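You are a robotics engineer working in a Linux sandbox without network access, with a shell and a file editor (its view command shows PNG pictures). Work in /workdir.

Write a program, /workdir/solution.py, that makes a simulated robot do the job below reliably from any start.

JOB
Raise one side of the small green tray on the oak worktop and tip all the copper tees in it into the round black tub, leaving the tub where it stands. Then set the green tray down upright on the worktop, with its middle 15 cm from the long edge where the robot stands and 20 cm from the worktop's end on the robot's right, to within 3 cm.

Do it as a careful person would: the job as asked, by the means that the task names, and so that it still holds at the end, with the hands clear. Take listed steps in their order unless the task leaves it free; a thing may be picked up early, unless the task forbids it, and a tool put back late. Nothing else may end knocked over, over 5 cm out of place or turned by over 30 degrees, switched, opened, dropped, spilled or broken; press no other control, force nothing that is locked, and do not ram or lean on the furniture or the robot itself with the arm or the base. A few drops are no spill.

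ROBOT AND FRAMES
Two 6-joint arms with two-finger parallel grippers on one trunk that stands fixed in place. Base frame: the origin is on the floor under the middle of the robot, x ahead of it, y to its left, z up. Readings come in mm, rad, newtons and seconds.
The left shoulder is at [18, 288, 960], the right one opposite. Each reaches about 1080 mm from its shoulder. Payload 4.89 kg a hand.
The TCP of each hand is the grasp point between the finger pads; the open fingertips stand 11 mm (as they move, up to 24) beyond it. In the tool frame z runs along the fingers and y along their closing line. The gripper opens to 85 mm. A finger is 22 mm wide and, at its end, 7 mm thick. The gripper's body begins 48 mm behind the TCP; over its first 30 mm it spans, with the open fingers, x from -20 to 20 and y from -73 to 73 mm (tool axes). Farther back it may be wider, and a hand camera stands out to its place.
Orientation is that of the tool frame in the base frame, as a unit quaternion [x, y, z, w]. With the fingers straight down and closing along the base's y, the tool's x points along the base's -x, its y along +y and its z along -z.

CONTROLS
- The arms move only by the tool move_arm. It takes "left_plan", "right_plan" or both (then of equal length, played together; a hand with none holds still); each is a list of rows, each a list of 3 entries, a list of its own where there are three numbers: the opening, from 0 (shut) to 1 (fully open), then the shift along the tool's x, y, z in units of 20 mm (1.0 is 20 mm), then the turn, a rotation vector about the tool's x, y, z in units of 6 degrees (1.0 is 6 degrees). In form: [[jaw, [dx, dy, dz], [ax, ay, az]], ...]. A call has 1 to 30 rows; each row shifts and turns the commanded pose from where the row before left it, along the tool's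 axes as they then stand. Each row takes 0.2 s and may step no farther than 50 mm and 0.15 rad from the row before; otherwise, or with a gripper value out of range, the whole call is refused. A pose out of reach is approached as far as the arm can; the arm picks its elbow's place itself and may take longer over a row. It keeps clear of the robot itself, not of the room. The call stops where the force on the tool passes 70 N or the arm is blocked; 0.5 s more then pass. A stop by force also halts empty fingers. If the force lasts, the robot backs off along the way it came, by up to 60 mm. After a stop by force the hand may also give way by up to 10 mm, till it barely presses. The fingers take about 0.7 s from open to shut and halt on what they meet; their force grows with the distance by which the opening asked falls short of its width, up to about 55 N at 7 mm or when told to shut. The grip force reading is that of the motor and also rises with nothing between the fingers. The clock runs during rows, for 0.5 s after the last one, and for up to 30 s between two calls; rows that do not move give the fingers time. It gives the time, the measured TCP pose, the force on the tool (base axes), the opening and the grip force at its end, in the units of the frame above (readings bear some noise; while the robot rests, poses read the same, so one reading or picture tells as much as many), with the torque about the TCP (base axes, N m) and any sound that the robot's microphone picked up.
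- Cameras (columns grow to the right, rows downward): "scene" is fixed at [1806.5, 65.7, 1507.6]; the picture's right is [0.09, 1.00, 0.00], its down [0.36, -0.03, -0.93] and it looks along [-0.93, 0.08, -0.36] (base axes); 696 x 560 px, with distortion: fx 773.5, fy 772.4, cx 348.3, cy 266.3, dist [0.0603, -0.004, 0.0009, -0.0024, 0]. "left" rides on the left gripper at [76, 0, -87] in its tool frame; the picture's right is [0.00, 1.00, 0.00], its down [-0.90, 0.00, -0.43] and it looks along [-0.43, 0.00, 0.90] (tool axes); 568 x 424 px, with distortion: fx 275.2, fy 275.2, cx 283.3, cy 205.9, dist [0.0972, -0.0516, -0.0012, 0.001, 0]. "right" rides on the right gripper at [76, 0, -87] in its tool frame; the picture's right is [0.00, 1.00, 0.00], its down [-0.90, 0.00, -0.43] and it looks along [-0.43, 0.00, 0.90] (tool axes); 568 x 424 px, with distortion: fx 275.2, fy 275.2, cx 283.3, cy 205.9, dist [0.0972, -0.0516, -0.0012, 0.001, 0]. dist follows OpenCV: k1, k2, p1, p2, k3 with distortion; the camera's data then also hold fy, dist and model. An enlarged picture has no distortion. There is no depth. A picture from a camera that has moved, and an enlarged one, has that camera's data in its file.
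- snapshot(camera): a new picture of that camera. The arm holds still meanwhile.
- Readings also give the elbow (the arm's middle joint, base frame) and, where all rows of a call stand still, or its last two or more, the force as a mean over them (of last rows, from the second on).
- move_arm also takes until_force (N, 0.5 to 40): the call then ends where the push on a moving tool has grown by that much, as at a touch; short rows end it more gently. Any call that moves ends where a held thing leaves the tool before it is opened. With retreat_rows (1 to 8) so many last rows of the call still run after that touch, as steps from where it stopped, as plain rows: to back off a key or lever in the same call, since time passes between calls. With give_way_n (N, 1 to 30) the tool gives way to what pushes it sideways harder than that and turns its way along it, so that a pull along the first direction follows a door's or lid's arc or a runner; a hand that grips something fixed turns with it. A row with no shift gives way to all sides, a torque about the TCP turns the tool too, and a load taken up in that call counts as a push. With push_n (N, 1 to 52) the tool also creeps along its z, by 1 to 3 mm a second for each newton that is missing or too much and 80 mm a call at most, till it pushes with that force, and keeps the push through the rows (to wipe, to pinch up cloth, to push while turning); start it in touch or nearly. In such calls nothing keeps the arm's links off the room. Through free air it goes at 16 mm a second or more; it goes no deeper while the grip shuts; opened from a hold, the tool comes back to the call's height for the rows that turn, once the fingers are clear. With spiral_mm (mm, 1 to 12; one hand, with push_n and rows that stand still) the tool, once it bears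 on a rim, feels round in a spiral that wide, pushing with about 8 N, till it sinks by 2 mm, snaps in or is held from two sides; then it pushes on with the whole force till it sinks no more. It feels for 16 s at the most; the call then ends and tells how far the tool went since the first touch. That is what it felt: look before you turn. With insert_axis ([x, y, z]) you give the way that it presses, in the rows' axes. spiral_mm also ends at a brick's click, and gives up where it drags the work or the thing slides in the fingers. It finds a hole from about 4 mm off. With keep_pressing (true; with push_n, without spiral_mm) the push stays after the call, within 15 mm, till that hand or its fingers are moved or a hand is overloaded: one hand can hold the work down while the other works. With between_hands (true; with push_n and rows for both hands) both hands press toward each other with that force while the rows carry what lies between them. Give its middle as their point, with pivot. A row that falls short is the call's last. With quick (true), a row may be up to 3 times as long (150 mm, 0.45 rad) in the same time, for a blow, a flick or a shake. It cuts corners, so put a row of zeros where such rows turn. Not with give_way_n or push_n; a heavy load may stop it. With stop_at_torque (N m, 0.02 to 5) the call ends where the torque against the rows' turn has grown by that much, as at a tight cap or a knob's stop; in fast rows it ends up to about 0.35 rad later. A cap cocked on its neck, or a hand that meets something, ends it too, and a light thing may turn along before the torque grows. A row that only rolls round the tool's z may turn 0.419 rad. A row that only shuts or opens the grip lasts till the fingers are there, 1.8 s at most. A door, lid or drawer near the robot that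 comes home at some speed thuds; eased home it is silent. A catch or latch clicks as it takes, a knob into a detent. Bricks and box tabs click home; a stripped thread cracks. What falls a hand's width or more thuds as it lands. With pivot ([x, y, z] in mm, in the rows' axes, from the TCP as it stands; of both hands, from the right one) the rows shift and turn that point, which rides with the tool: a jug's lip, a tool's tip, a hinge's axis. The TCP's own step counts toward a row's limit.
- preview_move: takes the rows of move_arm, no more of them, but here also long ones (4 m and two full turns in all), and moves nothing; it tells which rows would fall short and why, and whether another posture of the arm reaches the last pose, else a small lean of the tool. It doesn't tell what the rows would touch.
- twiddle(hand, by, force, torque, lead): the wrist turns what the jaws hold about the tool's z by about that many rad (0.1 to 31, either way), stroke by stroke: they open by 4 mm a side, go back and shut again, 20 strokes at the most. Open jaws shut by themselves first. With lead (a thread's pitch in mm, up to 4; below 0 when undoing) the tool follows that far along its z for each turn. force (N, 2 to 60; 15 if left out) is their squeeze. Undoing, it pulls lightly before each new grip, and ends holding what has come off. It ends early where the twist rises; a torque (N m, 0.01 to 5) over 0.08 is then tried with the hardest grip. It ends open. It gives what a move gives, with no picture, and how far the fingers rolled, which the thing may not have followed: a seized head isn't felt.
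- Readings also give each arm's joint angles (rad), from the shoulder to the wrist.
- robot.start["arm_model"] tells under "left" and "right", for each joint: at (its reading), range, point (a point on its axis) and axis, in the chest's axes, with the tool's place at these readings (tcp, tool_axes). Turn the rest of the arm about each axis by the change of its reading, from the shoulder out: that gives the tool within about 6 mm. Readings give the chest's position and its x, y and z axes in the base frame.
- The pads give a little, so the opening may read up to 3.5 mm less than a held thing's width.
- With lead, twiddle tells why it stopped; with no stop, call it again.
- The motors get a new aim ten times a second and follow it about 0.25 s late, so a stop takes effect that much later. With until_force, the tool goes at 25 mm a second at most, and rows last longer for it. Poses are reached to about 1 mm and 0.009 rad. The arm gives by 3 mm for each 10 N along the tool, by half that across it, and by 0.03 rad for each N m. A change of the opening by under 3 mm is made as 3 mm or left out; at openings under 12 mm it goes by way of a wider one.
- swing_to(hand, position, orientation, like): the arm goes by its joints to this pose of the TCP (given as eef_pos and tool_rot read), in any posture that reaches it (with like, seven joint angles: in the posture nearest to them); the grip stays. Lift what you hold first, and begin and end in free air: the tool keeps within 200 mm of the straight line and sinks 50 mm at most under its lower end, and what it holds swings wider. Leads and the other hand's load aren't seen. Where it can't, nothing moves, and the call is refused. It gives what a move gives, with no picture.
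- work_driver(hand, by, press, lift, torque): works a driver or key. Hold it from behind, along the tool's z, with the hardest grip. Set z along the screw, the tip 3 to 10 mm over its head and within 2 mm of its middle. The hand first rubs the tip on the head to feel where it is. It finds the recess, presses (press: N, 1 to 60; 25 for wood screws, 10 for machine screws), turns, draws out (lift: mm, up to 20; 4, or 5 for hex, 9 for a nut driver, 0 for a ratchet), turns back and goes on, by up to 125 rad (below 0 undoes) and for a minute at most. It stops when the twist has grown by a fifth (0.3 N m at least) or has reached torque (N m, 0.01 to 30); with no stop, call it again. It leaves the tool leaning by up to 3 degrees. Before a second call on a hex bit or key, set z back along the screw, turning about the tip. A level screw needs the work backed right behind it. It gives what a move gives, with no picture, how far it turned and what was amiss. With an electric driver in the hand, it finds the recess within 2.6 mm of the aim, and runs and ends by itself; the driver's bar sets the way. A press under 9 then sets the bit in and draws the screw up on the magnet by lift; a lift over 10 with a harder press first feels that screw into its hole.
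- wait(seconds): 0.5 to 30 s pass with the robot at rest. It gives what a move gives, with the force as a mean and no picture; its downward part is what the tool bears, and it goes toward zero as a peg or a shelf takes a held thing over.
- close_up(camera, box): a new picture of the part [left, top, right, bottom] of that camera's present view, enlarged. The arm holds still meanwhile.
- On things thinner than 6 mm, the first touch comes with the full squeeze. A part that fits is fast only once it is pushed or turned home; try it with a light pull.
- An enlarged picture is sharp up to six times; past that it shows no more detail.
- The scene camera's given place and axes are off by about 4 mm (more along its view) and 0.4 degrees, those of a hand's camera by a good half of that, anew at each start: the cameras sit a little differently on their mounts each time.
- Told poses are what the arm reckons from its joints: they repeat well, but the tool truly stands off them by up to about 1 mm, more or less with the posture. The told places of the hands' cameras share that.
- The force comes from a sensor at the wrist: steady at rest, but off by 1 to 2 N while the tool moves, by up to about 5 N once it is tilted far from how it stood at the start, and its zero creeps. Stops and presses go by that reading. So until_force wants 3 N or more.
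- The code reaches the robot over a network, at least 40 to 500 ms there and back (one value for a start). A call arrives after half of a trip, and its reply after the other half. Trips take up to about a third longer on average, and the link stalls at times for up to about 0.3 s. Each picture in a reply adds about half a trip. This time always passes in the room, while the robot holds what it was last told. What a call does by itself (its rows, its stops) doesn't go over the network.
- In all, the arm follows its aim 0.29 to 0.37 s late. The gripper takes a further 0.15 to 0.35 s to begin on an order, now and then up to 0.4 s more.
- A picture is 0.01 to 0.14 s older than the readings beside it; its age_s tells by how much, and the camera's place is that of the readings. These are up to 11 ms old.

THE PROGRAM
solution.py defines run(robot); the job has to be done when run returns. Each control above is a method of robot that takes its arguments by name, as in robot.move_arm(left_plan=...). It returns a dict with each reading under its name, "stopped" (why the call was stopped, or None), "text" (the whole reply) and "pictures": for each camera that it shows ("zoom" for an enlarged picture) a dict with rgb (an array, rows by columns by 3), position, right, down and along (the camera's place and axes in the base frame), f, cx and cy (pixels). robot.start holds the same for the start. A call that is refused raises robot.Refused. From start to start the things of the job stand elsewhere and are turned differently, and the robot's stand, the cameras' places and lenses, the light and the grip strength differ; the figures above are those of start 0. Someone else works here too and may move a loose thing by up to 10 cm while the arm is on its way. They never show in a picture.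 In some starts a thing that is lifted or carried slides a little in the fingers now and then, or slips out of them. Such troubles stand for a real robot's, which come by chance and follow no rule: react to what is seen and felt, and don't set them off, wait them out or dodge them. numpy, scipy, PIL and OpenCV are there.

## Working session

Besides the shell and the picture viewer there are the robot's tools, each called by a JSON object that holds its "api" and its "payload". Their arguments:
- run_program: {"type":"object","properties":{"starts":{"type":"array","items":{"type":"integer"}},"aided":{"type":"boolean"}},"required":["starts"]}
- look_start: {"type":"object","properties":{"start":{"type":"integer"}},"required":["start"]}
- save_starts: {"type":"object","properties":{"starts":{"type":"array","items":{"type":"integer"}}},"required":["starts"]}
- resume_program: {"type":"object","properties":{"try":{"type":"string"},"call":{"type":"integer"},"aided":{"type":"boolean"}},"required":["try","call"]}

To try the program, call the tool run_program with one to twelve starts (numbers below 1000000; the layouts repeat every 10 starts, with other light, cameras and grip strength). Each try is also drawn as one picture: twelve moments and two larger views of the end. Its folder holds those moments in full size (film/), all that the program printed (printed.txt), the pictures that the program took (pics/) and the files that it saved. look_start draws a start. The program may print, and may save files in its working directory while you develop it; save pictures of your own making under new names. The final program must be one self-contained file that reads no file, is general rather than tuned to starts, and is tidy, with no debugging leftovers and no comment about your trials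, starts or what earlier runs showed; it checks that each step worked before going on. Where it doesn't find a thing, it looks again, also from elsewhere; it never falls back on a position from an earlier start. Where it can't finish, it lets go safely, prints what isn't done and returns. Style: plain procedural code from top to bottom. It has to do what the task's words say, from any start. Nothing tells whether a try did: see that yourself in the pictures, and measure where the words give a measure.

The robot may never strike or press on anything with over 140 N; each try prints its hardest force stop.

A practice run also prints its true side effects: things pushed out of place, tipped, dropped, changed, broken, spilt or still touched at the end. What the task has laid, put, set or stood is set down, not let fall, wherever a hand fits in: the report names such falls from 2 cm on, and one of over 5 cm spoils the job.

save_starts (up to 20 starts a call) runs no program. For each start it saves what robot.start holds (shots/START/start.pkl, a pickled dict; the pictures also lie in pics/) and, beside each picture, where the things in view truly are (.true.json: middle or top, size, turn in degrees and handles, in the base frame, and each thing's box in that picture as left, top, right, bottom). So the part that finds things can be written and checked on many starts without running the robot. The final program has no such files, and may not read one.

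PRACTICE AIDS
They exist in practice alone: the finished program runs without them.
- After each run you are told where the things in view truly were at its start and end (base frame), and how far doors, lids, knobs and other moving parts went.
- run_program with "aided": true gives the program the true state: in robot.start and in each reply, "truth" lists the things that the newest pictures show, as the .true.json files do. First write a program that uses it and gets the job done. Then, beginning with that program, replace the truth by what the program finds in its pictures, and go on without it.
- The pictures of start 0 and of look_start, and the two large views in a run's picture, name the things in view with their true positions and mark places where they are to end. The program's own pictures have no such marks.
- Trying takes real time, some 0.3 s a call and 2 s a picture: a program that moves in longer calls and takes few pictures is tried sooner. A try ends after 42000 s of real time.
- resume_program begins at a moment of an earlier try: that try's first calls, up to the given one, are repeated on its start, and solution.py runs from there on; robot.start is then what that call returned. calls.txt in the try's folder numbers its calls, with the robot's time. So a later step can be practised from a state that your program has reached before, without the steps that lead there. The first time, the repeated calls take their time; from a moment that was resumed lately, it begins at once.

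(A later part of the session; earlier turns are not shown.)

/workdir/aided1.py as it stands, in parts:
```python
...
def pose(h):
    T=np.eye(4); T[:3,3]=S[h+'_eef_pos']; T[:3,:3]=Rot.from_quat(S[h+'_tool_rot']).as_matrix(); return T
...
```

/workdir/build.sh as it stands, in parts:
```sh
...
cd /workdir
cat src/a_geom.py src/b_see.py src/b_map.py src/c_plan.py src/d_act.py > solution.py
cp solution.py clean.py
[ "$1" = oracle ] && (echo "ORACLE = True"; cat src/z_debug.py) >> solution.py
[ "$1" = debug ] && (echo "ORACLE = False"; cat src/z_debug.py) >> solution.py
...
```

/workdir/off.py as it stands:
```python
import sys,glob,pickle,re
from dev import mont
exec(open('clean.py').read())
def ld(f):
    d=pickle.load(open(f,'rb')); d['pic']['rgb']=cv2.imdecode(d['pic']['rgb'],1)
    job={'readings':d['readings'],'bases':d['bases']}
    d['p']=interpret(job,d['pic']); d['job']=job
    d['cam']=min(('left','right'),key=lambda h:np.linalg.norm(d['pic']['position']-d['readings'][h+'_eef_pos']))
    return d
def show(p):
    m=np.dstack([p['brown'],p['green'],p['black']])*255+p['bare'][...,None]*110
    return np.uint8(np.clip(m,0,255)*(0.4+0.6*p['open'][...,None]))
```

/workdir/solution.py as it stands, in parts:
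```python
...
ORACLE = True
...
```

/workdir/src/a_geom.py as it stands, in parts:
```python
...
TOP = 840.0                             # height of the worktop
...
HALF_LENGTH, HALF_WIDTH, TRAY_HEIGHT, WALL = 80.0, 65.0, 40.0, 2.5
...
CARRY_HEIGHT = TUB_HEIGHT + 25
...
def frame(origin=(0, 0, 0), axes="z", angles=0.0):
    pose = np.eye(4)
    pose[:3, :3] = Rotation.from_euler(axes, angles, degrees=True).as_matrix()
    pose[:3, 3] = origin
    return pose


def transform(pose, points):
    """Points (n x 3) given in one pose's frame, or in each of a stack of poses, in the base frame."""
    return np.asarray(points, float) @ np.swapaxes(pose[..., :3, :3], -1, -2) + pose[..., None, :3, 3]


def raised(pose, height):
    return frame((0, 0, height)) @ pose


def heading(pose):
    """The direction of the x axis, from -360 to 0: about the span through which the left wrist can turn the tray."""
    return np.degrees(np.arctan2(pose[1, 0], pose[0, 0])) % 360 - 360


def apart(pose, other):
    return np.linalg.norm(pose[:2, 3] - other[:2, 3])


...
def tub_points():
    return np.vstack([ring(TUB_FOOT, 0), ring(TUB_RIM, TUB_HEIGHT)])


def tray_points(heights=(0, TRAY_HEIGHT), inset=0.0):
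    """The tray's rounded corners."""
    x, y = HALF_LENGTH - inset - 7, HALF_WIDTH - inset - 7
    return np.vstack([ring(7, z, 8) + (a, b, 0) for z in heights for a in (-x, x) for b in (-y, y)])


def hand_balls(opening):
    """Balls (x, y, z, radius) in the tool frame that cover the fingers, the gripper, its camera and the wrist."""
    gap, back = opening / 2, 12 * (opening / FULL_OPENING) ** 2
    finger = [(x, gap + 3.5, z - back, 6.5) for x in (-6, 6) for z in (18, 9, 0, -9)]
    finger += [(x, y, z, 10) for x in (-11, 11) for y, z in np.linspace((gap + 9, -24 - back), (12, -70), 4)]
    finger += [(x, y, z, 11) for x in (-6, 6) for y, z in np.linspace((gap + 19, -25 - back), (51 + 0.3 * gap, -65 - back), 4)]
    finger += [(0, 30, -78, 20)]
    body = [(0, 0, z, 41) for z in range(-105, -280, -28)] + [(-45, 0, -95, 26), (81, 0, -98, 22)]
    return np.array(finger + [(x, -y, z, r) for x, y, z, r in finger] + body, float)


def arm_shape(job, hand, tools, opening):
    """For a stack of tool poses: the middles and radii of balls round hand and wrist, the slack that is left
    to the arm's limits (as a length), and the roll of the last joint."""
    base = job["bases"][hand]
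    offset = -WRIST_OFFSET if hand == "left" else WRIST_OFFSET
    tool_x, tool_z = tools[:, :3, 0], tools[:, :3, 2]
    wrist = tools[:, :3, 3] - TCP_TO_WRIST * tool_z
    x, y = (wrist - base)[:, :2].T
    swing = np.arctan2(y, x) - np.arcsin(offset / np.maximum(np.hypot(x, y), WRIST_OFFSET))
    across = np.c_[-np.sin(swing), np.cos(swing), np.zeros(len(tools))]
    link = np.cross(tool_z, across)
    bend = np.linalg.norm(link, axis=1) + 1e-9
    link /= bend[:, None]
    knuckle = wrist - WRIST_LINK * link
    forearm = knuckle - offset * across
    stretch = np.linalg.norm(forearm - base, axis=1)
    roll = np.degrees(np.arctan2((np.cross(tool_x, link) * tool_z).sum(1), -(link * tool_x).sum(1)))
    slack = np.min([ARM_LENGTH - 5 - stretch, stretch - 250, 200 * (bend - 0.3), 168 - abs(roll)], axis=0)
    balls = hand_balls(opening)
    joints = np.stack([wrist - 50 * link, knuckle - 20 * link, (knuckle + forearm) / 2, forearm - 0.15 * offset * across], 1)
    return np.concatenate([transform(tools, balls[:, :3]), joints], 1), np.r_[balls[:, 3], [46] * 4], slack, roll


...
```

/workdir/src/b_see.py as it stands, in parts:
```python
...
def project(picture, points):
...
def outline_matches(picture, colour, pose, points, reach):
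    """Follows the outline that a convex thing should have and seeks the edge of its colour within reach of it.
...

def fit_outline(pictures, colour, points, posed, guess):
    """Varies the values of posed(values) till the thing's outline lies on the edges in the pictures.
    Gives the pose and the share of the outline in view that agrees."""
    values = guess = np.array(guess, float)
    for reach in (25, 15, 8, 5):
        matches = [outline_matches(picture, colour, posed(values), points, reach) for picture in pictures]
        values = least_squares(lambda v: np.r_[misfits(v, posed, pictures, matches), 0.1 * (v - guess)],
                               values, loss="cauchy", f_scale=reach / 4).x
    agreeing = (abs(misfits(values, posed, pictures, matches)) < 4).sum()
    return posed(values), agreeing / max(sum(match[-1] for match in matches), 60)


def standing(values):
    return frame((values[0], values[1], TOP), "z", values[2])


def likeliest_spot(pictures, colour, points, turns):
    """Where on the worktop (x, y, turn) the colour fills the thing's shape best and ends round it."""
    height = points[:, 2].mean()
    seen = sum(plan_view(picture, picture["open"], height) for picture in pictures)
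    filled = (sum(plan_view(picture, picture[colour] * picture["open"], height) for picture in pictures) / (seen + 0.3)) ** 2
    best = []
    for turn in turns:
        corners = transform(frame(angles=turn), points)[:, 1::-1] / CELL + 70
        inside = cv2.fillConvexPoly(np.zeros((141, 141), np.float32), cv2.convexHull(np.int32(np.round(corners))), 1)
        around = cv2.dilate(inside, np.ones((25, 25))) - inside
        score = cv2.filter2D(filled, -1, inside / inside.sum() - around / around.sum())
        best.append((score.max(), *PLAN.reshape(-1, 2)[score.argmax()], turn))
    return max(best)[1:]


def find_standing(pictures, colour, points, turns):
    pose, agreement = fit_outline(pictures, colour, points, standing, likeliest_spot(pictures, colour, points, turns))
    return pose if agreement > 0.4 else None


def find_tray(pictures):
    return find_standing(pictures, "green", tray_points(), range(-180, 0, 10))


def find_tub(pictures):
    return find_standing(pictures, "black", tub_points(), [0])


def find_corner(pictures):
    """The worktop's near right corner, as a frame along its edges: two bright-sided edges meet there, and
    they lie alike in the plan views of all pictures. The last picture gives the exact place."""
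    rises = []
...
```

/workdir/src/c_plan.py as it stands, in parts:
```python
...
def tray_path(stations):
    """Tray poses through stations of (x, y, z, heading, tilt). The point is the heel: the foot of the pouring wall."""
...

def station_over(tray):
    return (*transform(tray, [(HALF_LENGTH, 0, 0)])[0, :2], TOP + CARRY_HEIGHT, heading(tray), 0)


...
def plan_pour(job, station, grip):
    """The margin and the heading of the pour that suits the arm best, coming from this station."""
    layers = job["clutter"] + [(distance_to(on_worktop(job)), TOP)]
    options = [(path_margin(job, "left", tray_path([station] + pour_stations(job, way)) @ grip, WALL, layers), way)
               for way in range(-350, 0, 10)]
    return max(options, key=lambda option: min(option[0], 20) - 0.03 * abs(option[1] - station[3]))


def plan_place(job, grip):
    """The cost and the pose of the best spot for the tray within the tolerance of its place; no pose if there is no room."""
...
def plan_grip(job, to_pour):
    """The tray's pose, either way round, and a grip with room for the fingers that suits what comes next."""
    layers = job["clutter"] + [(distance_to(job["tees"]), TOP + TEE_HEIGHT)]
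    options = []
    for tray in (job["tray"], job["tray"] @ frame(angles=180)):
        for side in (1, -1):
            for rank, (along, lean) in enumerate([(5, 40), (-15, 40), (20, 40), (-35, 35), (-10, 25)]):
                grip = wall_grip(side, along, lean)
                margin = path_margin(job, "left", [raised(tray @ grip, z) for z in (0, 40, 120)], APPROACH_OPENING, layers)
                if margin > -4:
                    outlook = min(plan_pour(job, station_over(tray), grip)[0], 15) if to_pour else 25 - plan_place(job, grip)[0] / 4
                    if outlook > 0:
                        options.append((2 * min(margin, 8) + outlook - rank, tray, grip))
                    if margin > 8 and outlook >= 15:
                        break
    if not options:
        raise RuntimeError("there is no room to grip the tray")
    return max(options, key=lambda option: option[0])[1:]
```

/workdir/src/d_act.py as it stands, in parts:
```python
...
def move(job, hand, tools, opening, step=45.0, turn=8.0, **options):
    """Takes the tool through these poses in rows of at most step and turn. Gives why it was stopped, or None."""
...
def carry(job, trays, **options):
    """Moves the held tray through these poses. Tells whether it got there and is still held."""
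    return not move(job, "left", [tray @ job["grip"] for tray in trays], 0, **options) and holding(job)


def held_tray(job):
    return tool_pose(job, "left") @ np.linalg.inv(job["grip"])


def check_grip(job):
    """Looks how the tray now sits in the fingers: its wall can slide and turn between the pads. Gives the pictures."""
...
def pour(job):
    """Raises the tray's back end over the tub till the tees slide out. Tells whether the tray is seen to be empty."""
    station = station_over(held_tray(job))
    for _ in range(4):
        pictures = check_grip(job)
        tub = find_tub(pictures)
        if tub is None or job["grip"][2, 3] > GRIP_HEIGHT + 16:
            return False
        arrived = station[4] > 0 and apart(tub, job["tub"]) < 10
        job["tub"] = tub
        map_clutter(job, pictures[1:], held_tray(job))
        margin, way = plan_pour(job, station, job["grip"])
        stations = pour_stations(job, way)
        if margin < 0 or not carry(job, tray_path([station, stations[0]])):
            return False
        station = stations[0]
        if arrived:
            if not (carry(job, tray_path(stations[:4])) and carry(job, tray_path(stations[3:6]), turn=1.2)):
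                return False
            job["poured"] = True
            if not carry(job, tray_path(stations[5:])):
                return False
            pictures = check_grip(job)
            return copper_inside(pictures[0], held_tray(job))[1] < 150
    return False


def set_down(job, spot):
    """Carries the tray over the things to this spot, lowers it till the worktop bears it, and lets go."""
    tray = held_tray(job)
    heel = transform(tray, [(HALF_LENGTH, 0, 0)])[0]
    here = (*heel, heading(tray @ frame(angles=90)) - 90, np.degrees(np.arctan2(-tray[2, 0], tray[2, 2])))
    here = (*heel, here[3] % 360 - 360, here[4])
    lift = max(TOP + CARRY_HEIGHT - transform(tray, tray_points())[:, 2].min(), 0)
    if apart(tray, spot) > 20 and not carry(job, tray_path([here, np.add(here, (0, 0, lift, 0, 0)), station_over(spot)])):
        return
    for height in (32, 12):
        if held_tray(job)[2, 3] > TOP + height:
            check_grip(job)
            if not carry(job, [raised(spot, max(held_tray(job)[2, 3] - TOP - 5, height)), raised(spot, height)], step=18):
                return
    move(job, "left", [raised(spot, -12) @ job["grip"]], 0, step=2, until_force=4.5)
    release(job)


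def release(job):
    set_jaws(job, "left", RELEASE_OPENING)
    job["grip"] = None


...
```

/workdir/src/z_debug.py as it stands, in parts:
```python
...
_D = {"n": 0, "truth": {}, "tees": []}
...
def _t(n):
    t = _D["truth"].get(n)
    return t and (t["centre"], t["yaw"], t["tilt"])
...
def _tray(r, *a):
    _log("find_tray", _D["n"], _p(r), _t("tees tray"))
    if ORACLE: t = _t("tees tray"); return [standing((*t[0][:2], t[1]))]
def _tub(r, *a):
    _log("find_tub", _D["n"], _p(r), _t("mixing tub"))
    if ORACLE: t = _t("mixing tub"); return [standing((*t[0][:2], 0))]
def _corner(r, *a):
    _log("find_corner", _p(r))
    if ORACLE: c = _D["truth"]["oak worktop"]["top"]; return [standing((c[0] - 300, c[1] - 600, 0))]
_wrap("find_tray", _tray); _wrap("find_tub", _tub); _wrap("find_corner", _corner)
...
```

View /workdir/pics/a.png

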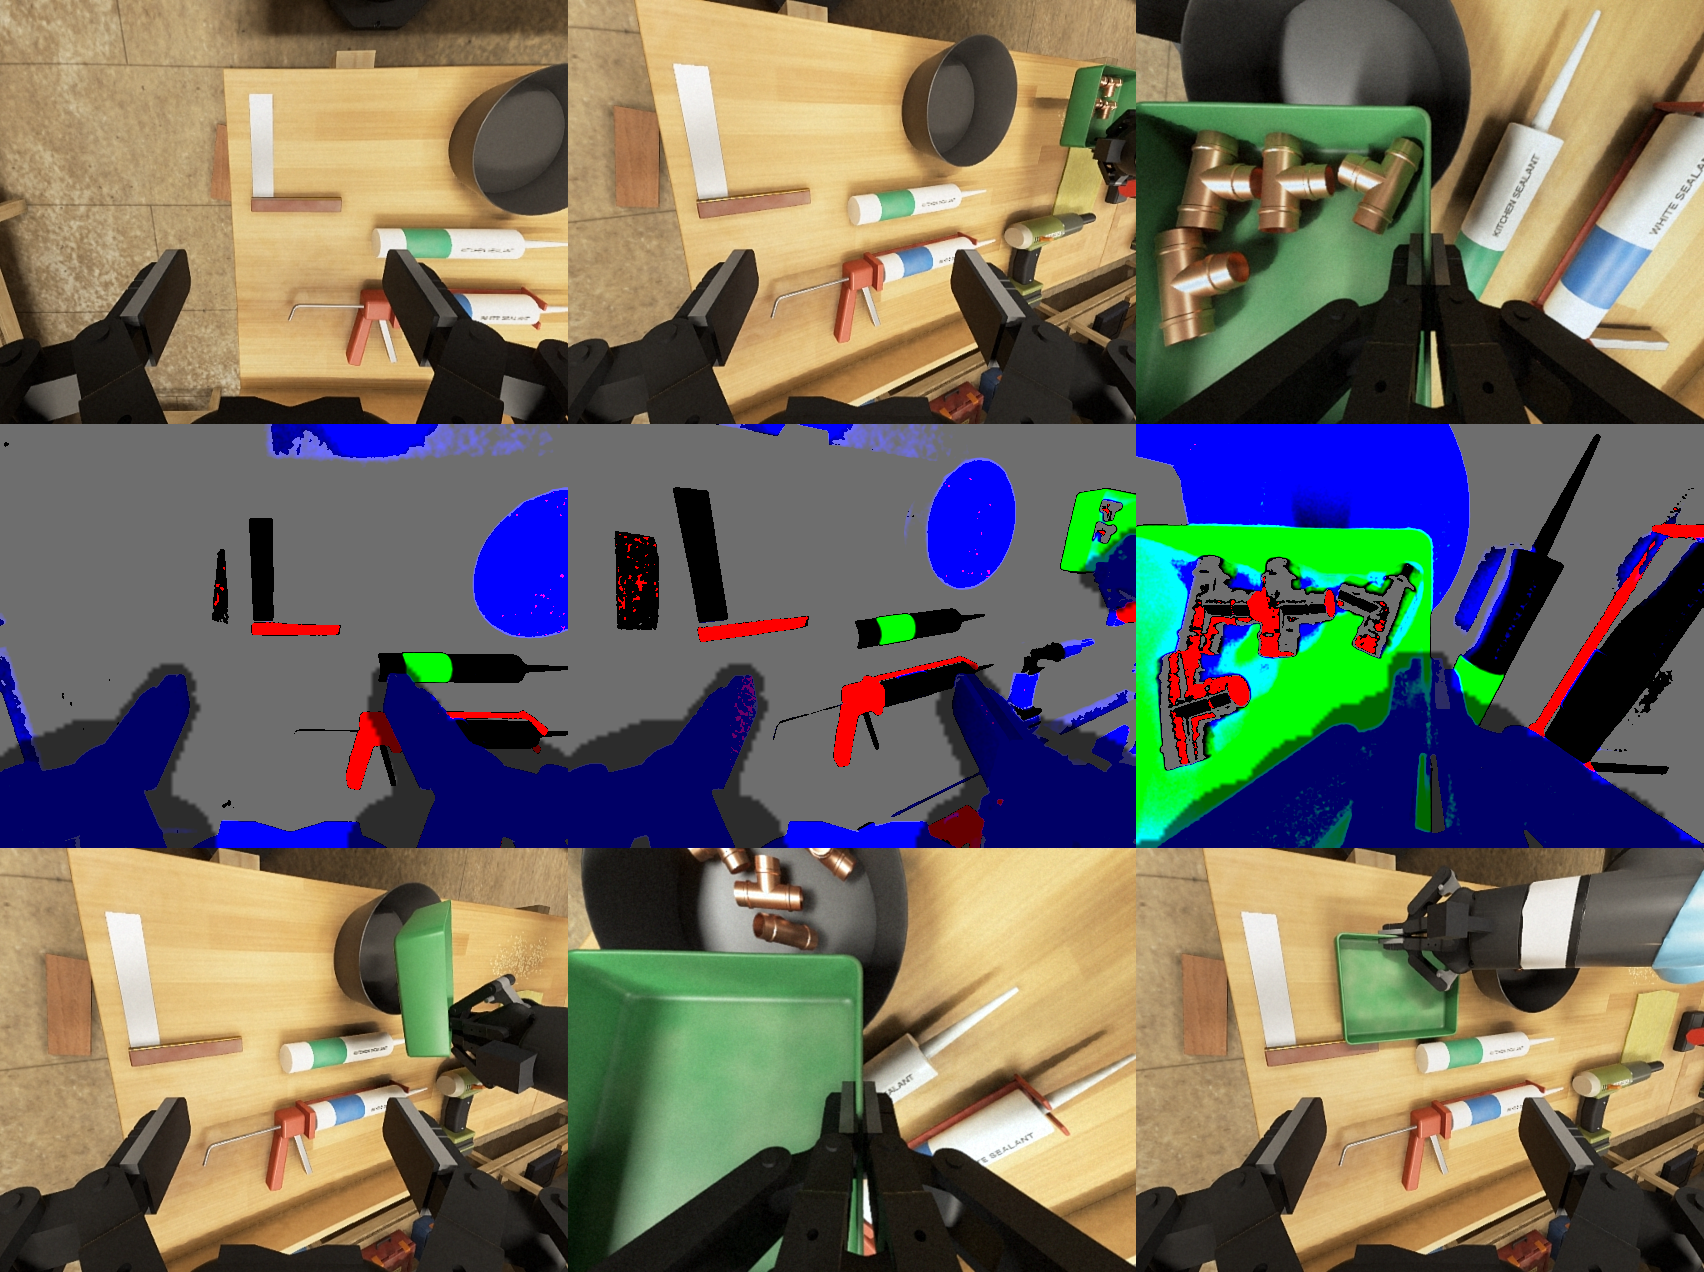

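```bash
cd /workdir; python3 - <<'E'
def sub(f,*pairs):
    s=open(f).read()
    for a,b in pairs:
        assert s.count(a)==1,(f,a); s=s.replace(a,b)
    open(f,'w').write(s)
open('ed.py','w').write('''def sub(f,*pairs):
    s=open(f).read()
    for a,b in pairs:
        assert s.count(a)==1,(f,a); s=s.replace(a,b)
    open(f,'w').write(s)
def redef(f,name,new):
    s=open(f).read(); a=s.index('def '+name+'('); b=s.find('\\n\\n\\n',a); b=len(s)-1 if b<0 else b
    open(f,'w').write(s[:a]+new.strip('\\n')+s[b:] if new else s[:a]+s[b+3:])
''')
from ed import redef
sub('src/a_geom.py',("[(0, 30, -78, 20)]","[(0, 30, -78, 20), (0, 16, -68, 23)]"),("168 - abs(roll)","2 * (158 - abs(roll))"),
 ("np.arctan2(pose[1, 0], pose[0, 0])","np.arctan2(-pose[0, 1], pose[1, 1])"))
redef('src/b_see.py','misfits','''
def misfits(pose, offsets, pictures, matches):
    return np.concatenate([((project(picture, transform(pose, spots) + offset) - edges) * normals).sum(1) * scale
                           for picture, offset, (spots, normals, edges, scale, _) in zip(pictures, offsets, matches)])
''')
redef('src/b_see.py','fit_outline','''
def fit_outline(pictures, colour, points, posed, guess):
    """Varies the three values of posed(values) till the thing's outline lies on the edges in the pictures.
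    Each camera may be a little off its told place, a far one more. Gives the pose and the share of the outline that agrees."""
    values = guess = np.r_[guess, np.zeros(3 * len(pictures))]
    trust = [700 / np.linalg.norm(picture["position"] - posed(guess)[:3, 3]) for picture in pictures]
    firmness = np.repeat([0.1] + trust, 3)
    for reach in (25, 15, 8, 5):
        matches = [outline_matches(picture, colour, frame(offset) @ posed(values), points, reach)
                   for picture, offset in zip(pictures, values[3:].reshape(-1, 3))]
        fit = least_squares(lambda v: np.r_[np.arcsinh(misfits(posed(v), v[3:].reshape(-1, 3), pictures, matches) * 5 / reach),
                                            0.5 * firmness * (v - guess)], values)
        values = fit.x
    agreeing = (abs(misfits(posed(values), values[3:].reshape(-1, 3), pictures, matches)) < 3).sum()
    return posed(values), agreeing / max(sum(match[-1] for match in matches), 60)
''')
redef('src/b_see.py','find_standing','')
redef('src/b_see.py','find_tray','''
def find_tray(pictures):
    x, y, turn = likeliest_spot(pictures, "green", tray_points(), range(-180, 0, 10))
    tray, agreement = fit_outline(pictures, "green", tray_points(), standing, (x, y, turn))
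    return tray if agreement > 0.65 else None
''')
redef('src/b_see.py','find_tub','''
def find_tub(pictures):
    pictures = [dict(picture, open=picture["open"] * (1 - cv2.dilate(picture["green"], np.ones((9, 9))))) for picture in pictures]
    tub, agreement = fit_outline(pictures, "black", tub_points(), lambda v: standing((v[0], v[1], 0)),
                                 likeliest_spot(pictures, "black", tub_points(), [0]))
    return tub if agreement > 0.5 else None
''')
sub('src/b_see.py',("/ (seen + 0.3)) ** 2\n","/ (seen + 0.3)) ** 2\n    filled[seen < 0.3] = 0.3\n"),("around / around.sum())","around / around.sum(), borderType=cv2.BORDER_REPLICATE)"))
redef('src/c_plan.py','station_over','''
def station_of(tray):
    tilt = np.degrees(np.arctan2(-tray[2, 0], tray[2, 2]))
    return (*transform(tray, [(HALF_LENGTH, 0, 0)])[0], heading(tray), tilt)
''')
sub('src/c_plan.py',('''                    outlook = min(plan_pour(job, station_over(tray), grip)[0], 15) if to_pour else 25 - plan_place(job, grip)[0] / 4
                    if outlook > 0:
                        options.append((2 * min(margin, 8) + outlook - rank, tray, grip))
                    if margin > 8 and outlook >= 15:
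                        break
''','''                    pour_margin = plan_pour(job, station_of(raised(tray, CARRY_HEIGHT)), grip)[0] if to_pour else 20
                    place_cost = min(plan_place(job, grip)[0], 100)
                    if pour_margin > 0:
                        options.append((3 * min(margin, 8) + min(pour_margin, 20) - place_cost / 3 - 2 * rank, tray, grip))
'''))
sub('src/d_act.py',("station = station_over(held_tray(job))","station = station_of(held_tray(job))"),("station[4] > 0 and","station[4] > 20 and"))
redef('src/d_act.py','set_down','''
def set_down(job, spot):
    """Carries the tray over the things to this spot, lowers it till the worktop bears it, and lets go."""
    tray = held_tray(job)
    if apart(tray, spot) > 20:
        lifted = station_of(raised(tray, max(TOP + CARRY_HEIGHT - transform(tray, tray_points())[:, 2].min(), 0)))
        stations = [station_of(tray), lifted, (*lifted[:4], min(lifted[4], 45)), station_of(raised(spot, CARRY_HEIGHT))]
        if not carry(job, tray_path(stations)):
            return
    for height in (32, 10):
        if held_tray(job)[2, 3] > TOP + height + 3:
            check_grip(job)
            if not carry(job, [raised(spot, max(held_tray(job)[2, 3] - TOP - 5, height)), raised(spot, height)], step=18):
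                return
    move(job, "left", [raised(spot, -12) @ job["grip"]], 0, step=2, until_force=4.5)
    release(job)
''')
sub('src/z_debug.py',("if ORACLE: t = _t(\"tees tray\"); return","t = _t(\"tees tray\")\n    if ORACLE and (r is None or apart(r, frame(t[0])) > 15): return"),
 ("if ORACLE: t = _t(\"mixing tub\"); return","t = _t(\"mixing tub\")\n    if ORACLE and (r is None or apart(r, frame(t[0])) > 15): return"),
 ("    if ORACLE: c = _D[\"truth\"][\"oak worktop\"][\"top\"]; return [standing((c[0] - 300, c[1] - 600, 0))]",
  "    if ORACLE:\n        c = _D[\"truth\"][\"oak worktop\"][\"top\"]; c = standing((c[0] - 300, c[1] - 600, 0))\n        if r is None or apart(r, c) > 15: return [c]"))
E
./build.sh oracle
cat > t_off.py <<'E'
from off import *
import json
_f=fit_outline; AG=[]
def fit_outline(*a):
    r=_f(*a); AG.append(r[1]); return r
def e(p,q,yaw=None): return 'None' if p is None else '%.0f,%.0f'%tuple(p[:2,3]-q[:2])+('' if yaw is None else ',%.1f'%((heading(p)-yaw+90)%180-90))
def true_pose(t,tool):
    # tray pose from centre/tilt with the held wall's plane
    return t
mode=sys.argv[1]
for r in sys.argv[2:]:
    D=[ld(f) for f in sorted(glob.glob(r+'/p*.pkl'))]; o=[]
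    for i,d in enumerate(D):
        T=d['truth']; P=[D[i-1]['p'],d['p']]
        if d['who']=='survey' and d['cam']=='right' and 's' in mode:
            c=np.array(T['oak worktop']['top'])-(300,600,0)
            if i==2: o.append('C '+e(find_corner([D[0]['p'],d['p']]),c,0))
            o.append('Y '+e(find_tray(P),T['tees tray']['centre'],T['tees tray']['yaw'])+' %.2f'%AG[-1]+' B '+e(find_tub(P),T['mixing tub']['centre'])+' %.2f'%AG[-1])
        if d['who']=='pick_up' and d['cam']=='left' and d['grip'] is None and 'p' in mode:
            t=T['tees tray']; p,a=fit_outline([d['p']],'green',tray_points(),standing,(t['centre'][0]+6,t['centre'][1]-6,t['yaw']+2)); o.append('H '+e(p,t['centre'],t['yaw'])+' %.2f'%a)
        if d['who'] in('pour','set_down') and d['cam']=='right' and 'g' in mode:
            job=dict(d['job'],grip=d['grip']); it=iter(P); take_picture=lambda j,c:next(it); check_grip(job); h=held_tray(job); t=T['tees tray']
            er=h[:3,:3].T@(transform(h,[(0,0,20)])[0]-t['centre']); tl=station_of(h)[4]
            o.append('G %.0f,%.0f,%.0f/%d %.2f'%(er[0],er[2],tl,t['tilt'],AG[-1]))
        if d['who']=='pour' and d['cam']=='right' and 't' in mode:
            o.append('B '+e(find_tub(P),T['mixing tub']['centre'])+' %.2f'%AG[-1])
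    print(r.split('start')[1],' | '.join(o))
E
python3 t_off.py spgt runs/006*
```

```text
Traceback (most recent call last):
  File "/workdir/t_off.py", line 18, in <module>
    o.append('Y '+e(find_tray(P),T['tees tray']['centre'],T['tees tray']['yaw'])+' %.2f'%AG[-1]+' B '+e(find_tub(P),T['mixing tub']['centre'])+' %.2f'%AG[-1])
                                                                                         ~~^^^^
IndexError: list index out of range
```

{"api": "run_program", "payload": {"starts": [34,16,18,23,31,30,32,35], "aided": true}}

```text
start 34: the program ran to its end; ended at 146 s after 72 calls; force stops 0; side effects: none; picture: runs/007_start34/film.png
truly, at the start (base frame, mm): tees tray middle [584.0, 250.0, 860.0], turned 90.0 degrees; mixing tub middle [583.0, -23.0, 878.0], turned 7.0 degrees; copper tee middle [543.0, 214.0, 852.0], turned 86.0 degrees; copper tee middle [581.0, 217.0, 852.0], turned 90.0 degrees; copper tee middle [545.0, 268.0, 852.0], turned 91.0 degrees; copper tee middle [584.0, 271.0, 852.0], turned 90.0 degrees; oak worktop top [780.0, 150.0, 840.0], turned 90.0 degrees
truly, at the end (base frame, mm): tees tray middle [627.0, -264.0, 860.0], turned -85.0 degrees; mixing tub middle [576.0, -20.0, 878.0], turned 7.0 degrees; copper tee middle [530.0, -9.0, 853.0], turned -42.0 degrees; copper tee middle [578.0, 31.0, 853.0], turned 104.0 degrees; copper tee middle [566.0, -78.0, 860.0], turned -1.0 degrees; copper tee middle [545.0, 35.0, 862.0], turned 68.0 degrees; oak worktop top [780.0, 150.0, 840.0], turned 90.0 degrees; try square middle [637.0, -355.0, 846.0], turned 90.0 degrees; hand extractor switch middle [864.0, 260.0, 914.0], turned to -0.0 degrees (shut 0.0, open 40.0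); fresh sealant cartridge middle [744.0, -54.0, 864.0], turned 90.0 degrees; hand extractor middle [928.0, 371.0, 871.0], turned 90.0 degrees
truly, parts that move: hand extractor switch turns from 0 (shut) to 40 (open) degrees: -0 at the start, -0 to -0 on the way, -0 at the end; sealant gun trigger turns from 0 (shut) to 22 (open) degrees: -0 at the start, -0 to -0 on the way, -0 at the end; seam puller knob turns from 0 (shut) to 360 (open) degrees: 0 at the start, 0 to 0 on the way, 0 at the end
The tees are tipped into the tub and the tray stands at its place.

start 16: the program ran to its end; ended at 167 s after 82 calls; force stops 0; side effects: none; picture: runs/007_start16/film.png
truly, at the start (base frame, mm): tees tray middle [656.0, 250.0, 860.0], turned 90.0 degrees; mixing tub middle [593.0, 12.0, 878.0], turned -82.0 degrees; copper tee middle [615.0, 214.0, 852.0], turned 86.0 degrees; copper tee middle [653.0, 217.0, 852.0], turned 90.0 degrees; copper tee middle [617.0, 268.0, 852.0], turned 91.0 degrees; copper tee middle [656.0, 271.0, 852.0], turned 90.0 degrees; oak worktop top [780.0, 150.0, 840.0], turned 90.0 degrees
truly, at the end (base frame, mm): tees tray middle [630.0, -249.0, 860.0], turned -90.0 degrees; mixing tub middle [592.0, 17.0, 878.0], turned -83.0 degrees; copper tee middle [613.0, 70.0, 861.0], turned 179.0 degrees; copper tee middle [535.0, 32.0, 853.0], turned 82.0 degrees; copper tee middle [558.0, -24.0, 860.0], turned -26.0 degrees; copper tee middle [565.0, 59.0, 853.0], turned -9.0 degrees; oak worktop top [780.0, 150.0, 840.0], turned 90.0 degrees; try square middle [677.0, -340.0, 846.0], turned 90.0 degrees; hand extractor switch middle [864.0, 260.0, 914.0], turned to -0.0 degrees (shut 0.0, open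 40.0); hand extractor middle [928.0, 371.0, 871.0], turned 90.0 degrees
truly, parts that move: hand extractor switch turns from 0 (shut) to 40 (open) degrees: -0 at the start, -0 to -0 on the way, -0 at the end; seam puller knob turns from 0 (shut) to 360 (open) degrees: 0 at the start, 0 to 0 on the way, 0 at the end; sealant gun trigger turns from 0 (shut) to 22 (open) degrees: -0 at the start, -0 to -0 on the way, -0 at the end
The tees are tipped into the tub and the tray stands at its place.

start 18: the program ran to its end; ended at 275 s after 191 calls; force stops 0; side effects: none; picture: runs/007_start18/film.png
truly, at the start (base frame, mm): tees tray middle [580.0, 300.0, 860.0], turned 90.0 degrees; mixing tub middle [581.0, 6.0, 878.0], turned -81.0 degrees; copper tee middle [539.0, 264.0, 852.0], turned 86.0 degrees; copper tee middle [577.0, 267.0, 852.0], turned 90.0 degrees; copper tee middle [541.0, 318.0, 852.0], turned 91.0 degrees; copper tee middle [580.0, 321.0, 852.0], turned 90.0 degrees; oak worktop top [780.0, 200.0, 840.0], turned 90.0 degrees
truly, at the end (base frame, mm): tees tray middle [575.0, 307.0, 860.0], turned 90.0 degrees; mixing tub middle [578.0, 6.0, 878.0], turned -81.0 degrees; copper tee middle [552.0, 38.0, 853.0], turned -131.0 degrees; copper tee middle [523.0, 0.0, 872.0], turned 164.0 degrees; copper tee middle [519.0, 0.0, 853.0], turned -85.0 degrees; copper tee middle [533.0, -42.0, 870.0], turned -42.0 degrees; oak worktop top [780.0, 200.0, 840.0], turned 90.0 degrees; hand extractor switch middle [864.0, 310.0, 914.0], turned to -0.0 degrees (shut 0.0, open 40.0); hand extractor middle [928.0, 421.0, 871.0], turned 90.0 degrees; yellow duster middle [767.0, 552.0, 843.0], its own corners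 [[866.0, 448.0, 841.0], [873.0, 645.0, 843.0], [674.0, 652.0, 843.0], [668.0, 455.0, 843.0]], 100% lying open; try square middle [632.0, -305.0, 846.0], turned 90.0 degrees; fresh sealant cartridge middle [740.0, -4.0, 864.0], turned 90.0 degrees; loaded sealant cartridge middle [860.0, 46.0, 868.0], turned 90.0 degrees; hand extractor battery middle [1045.0, 330.0, 872.0], turned 90.0 degrees; sealant gun middle [915.0, -93.0, 866.0], turned 90.0 degrees; seam puller knob middle [790.0, 720.0, 900.0], turned to 0.0 degrees (shut 0.0, open 360.0)
truly, parts that move: hand extractor switch turns from 0 (shut) to 40 (open) degrees: -0 at the start, -0 to -0 on the way, -0 at the end; sealant gun trigger turns from 0 (shut) to 22 (open) degrees: -0 at the start, -0 to -0 on the way, -0 at the end; seam puller knob turns from 0 (shut) to 360 (open) degrees: 0 at the start, 0 to 0 on the way, 0 at the end
Stopped: too many attempts failed.

start 23: the program ran to its end; ended at 174 s after 98 calls; force stops 0; side effects: tee is still touched; picture: runs/007_start23/film.png
truly, at the start (base frame, mm): tees tray middle [670.0, 150.0, 860.0], turned 90.0 degrees; mixing tub middle [648.0, -71.0, 878.0], turned -70.0 degrees; copper tee middle [629.0, 114.0, 852.0], turned 86.0 degrees; copper tee middle [667.0, 118.0, 852.0], turned 90.0 degrees; copper tee middle [631.0, 168.0, 852.0], turned 91.0 degrees; copper tee middle [670.0, 171.0, 852.0], turned 90.0 degrees; oak worktop top [830.0, 100.0, 840.0], turned 90.0 degrees; try square middle [691.0, -440.0, 846.0], turned 90.0 degrees
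truly, at the end (base frame, mm): tees tray middle [670.0, 150.0, 860.0], turned 90.0 degrees; mixing tub middle [648.0, -71.0, 878.0], turned -70.0 degrees; copper tee middle [629.0, 114.0, 852.0], turned 83.0 degrees; copper tee middle [667.0, 118.0, 852.0], turned 90.0 degrees; copper tee middle [631.0, 168.0, 852.0], turned 91.0 degrees; copper tee middle [670.0, 171.0, 852.0], turned 90.0 degrees; oak worktop top [830.0, 100.0, 840.0], turned 90.0 degrees; hand extractor switch middle [914.0, 210.0, 914.0], turned to -0.0 degrees (shut 0.0, open 40.0); try square middle [691.0, -440.0, 846.0], turned 90.0 degrees; hand extractor middle [978.0, 321.0, 871.0], turned 90.0 degrees; yellow duster middle [817.0, 452.0, 843.0], its own corners [[916.0, 349.0, 841.0], [923.0, 546.0, 843.0], [724.0, 552.0, 843.0], [718.0, 355.0, 843.0]], 100% lying open; fresh sealant cartridge middle [830.0, -154.0, 864.0], turned 90.0 degrees; sealant gun middle [1005.0, -243.0, 866.0], turned 90.0 degrees; loaded sealant cartridge middle [950.0, -104.0, 868.0], turned 90.0 degrees
truly, parts that move: hand extractor switch turns from 0 (shut) to 40 (open) degrees: -0 at the start, -0 to -0 on the way, -0 at the end
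Stopped: too many attempts failed.

start 31: the program ran to its end; ended at 163 s after 82 calls; force stops 0; side effects: none; picture: runs/007_start31/film.png
truly, at the start (base frame, mm): tees tray middle [576.0, 300.0, 860.0], turned 90.0 degrees; mixing tub middle [600.0, 65.0, 878.0], turned 89.0 degrees; copper tee middle [535.0, 264.0, 852.0], turned 86.0 degrees; copper tee middle [573.0, 267.0, 852.0], turned 90.0 degrees; copper tee middle [537.0, 318.0, 852.0], turned 91.0 degrees; copper tee middle [576.0, 321.0, 852.0], turned 90.0 degrees; oak worktop top [780.0, 200.0, 840.0], turned 90.0 degrees
truly, at the end (base frame, mm): tees tray middle [624.0, -202.0, 860.0], turned 80.0 degrees; mixing tub middle [593.0, 66.0, 878.0], turned 87.0 degrees; copper tee middle [580.0, 121.0, 853.0], turned 120.0 degrees; copper tee middle [542.0, 19.0, 872.0], turned -34.0 degrees; copper tee middle [540.0, 63.0, 861.0], turned -142.0 degrees; copper tee middle [586.0, 25.0, 853.0], turned 67.0 degrees; oak worktop top [780.0, 200.0, 840.0], turned 90.0 degrees; try square middle [629.0, -304.0, 846.0], turned 90.0 degrees; hand extractor switch middle [864.0, 310.0, 914.0], turned to -0.0 degrees (shut 0.0, open 40.0); fresh sealant cartridge middle [736.0, -4.0, 864.0], turned 90.0 degrees; loaded sealant cartridge middle [856.0, 46.0, 868.0], turned 90.0 degrees
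truly, parts that move: hand extractor switch turns from 0 (shut) to 40 (open) degrees: -0 at the start, -0 to -0 on the way, -0 at the end; sealant gun trigger turns from 0 (shut) to 22 (open) degrees: -0 at the start, -0 to -0 on the way, -0 at the end; seam puller knob turns from 0 (shut) to 360 (open) degrees: 0 at the start, 0 to 0 on the way, 0 at the end
The tees are tipped into the tub and the tray stands at its place.

start 30: the program ran to its end; ended at 140 s after 68 calls; force stops 0; side effects: none; picture: runs/007_start30/film.png
truly, at the start (base frame, mm): tees tray middle [709.0, 250.0, 860.0], turned 90.0 degrees; mixing tub middle [696.0, -29.0, 878.0], turned 79.0 degrees; copper tee middle [668.0, 214.0, 852.0], turned 86.0 degrees; copper tee middle [706.0, 217.0, 852.0], turned 90.0 degrees; copper tee middle [670.0, 268.0, 852.0], turned 91.0 degrees; copper tee middle [709.0, 271.0, 852.0], turned 90.0 degrees; oak worktop top [830.0, 150.0, 840.0], turned 90.0 degrees
truly, at the end (base frame, mm): tees tray middle [682.0, -250.0, 860.0], turned 90.0 degrees; mixing tub middle [696.0, -28.0, 878.0], turned 79.0 degrees; copper tee middle [634.0, -33.0, 853.0], turned -57.0 degrees; copper tee middle [670.0, -17.0, 853.0], turned 138.0 degrees; copper tee middle [684.0, 32.0, 868.0], turned 120.0 degrees; copper tee middle [676.0, -85.0, 864.0], turned 7.0 degrees; oak worktop top [830.0, 150.0, 840.0], turned 90.0 degrees; try square middle [730.0, -340.0, 846.0], turned 90.0 degrees; hand extractor switch middle [914.0, 260.0, 914.0], turned to -0.0 degrees (shut 0.0, open 40.0)
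truly, parts that move: hand extractor switch turns from 0 (shut) to 40 (open) degrees: -0 at the start, -0 to -0 on the way, -0 at the end; seam puller knob turns from 0 (shut) to 360 (open) degrees: 0 at the start, 0 to 0 on the way, 0 at the end; sealant gun trigger turns from 0 (shut) to 22 (open) degrees: -0 at the start, -0 to -0 on the way, -0 at the end
The tees are tipped into the tub and the tray stands at its place.

start 32: the program ran to its end; ended at 68 s after 37 calls; force stops 0; side effects: none; picture: runs/007_start32/film.png
truly, at the start (base frame, mm): tees tray middle [620.0, 221.0, 860.0], turned 90.0 degrees; mixing tub middle [572.0, -16.0, 878.0], turned -128.0 degrees; copper tee middle [579.0, 185.0, 852.0], turned 86.0 degrees; copper tee middle [617.0, 188.0, 852.0], turned 90.0 degrees; copper tee middle [581.0, 239.0, 852.0], turned 91.0 degrees; copper tee middle [620.0, 242.0, 852.0], turned 90.0 degrees; oak worktop top [780.0, 150.0, 840.0], turned 90.0 degrees
truly, at the end (base frame, mm): tees tray middle [616.0, -254.0, 860.0], turned 85.0 degrees; mixing tub middle [563.0, -13.0, 878.0], turned -127.0 degrees; copper tee middle [550.0, 32.0, 853.0], turned -62.0 degrees; copper tee middle [558.0, -35.0, 860.0], turned 31.0 degrees; copper tee middle [525.0, 9.0, 861.0], turned -70.0 degrees; copper tee middle [508.0, -28.0, 853.0], turned 174.0 degrees; oak worktop top [780.0, 150.0, 840.0], turned 90.0 degrees; try square middle [641.0, -369.0, 846.0], turned 90.0 degrees; hand extractor switch middle [864.0, 260.0, 914.0], turned to -0.0 degrees (shut 0.0, open 40.0); fresh sealant cartridge middle [780.0, -83.0, 864.0], turned 90.0 degrees; hand extractor middle [928.0, 371.0, 871.0], turned 90.0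 degrees
truly, parts that move: hand extractor switch turns from 0 (shut) to 40 (open) degrees: -0 at the start, -0 to -0 on the way, -0 at the end; sealant gun trigger turns from 0 (shut) to 22 (open) degrees: -0 at the start, -0 to -0 on the way, -0 at the end
The tees are tipped into the tub and the tray stands at its place.

start 35: the program ran to its end; ended at 64 s after 38 calls; force stops 0; side effects: none; picture: runs/007_start35/film.png
truly, at the start (base frame, mm): tees tray middle [670.0, 240.0, 860.0], turned 90.0 degrees; mixing tub middle [616.0, -14.0, 878.0], turned 76.0 degrees; copper tee middle [629.0, 204.0, 852.0], turned 86.0 degrees; copper tee middle [667.0, 207.0, 852.0], turned 90.0 degrees; copper tee middle [631.0, 258.0, 852.0], turned 91.0 degrees; copper tee middle [670.0, 261.0, 852.0], turned 90.0 degrees; oak worktop top [830.0, 100.0, 840.0], turned 90.0 degrees
truly, at the end (base frame, mm): tees tray middle [678.0, -300.0, 860.0], turned -90.0 degrees; mixing tub middle [610.0, -10.0, 878.0], turned 76.0 degrees; copper tee middle [625.0, 4.0, 861.0], turned -164.0 degrees; copper tee middle [608.0, 51.0, 853.0], turned -176.0 degrees; copper tee middle [542.0, -3.0, 861.0], turned 82.0 degrees; copper tee middle [573.0, 17.0, 853.0], turned -88.0 degrees; oak worktop top [830.0, 100.0, 840.0], turned 90.0 degrees; try square middle [691.0, -350.0, 846.0], turned 90.0 degrees; hand extractor switch middle [914.0, 210.0, 914.0], turned to -0.0 degrees (shut 0.0, open 40.0)
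truly, parts that move: hand extractor switch turns from 0 (shut) to 40 (open) degrees: -0 at the start, -0 to -0 on the way, -0 at the end; seam puller knob turns from 0 (shut) to 360 (open) degrees: 0 at the start, 0 to 0 on the way, 0 at the end; sealant gun trigger turns from 0 (shut) to 22 (open) degrees: -0 at the start, -0 to -0 on the way, -0 at the end
The tees are tipped into the tub and the tray stands at its place.
```

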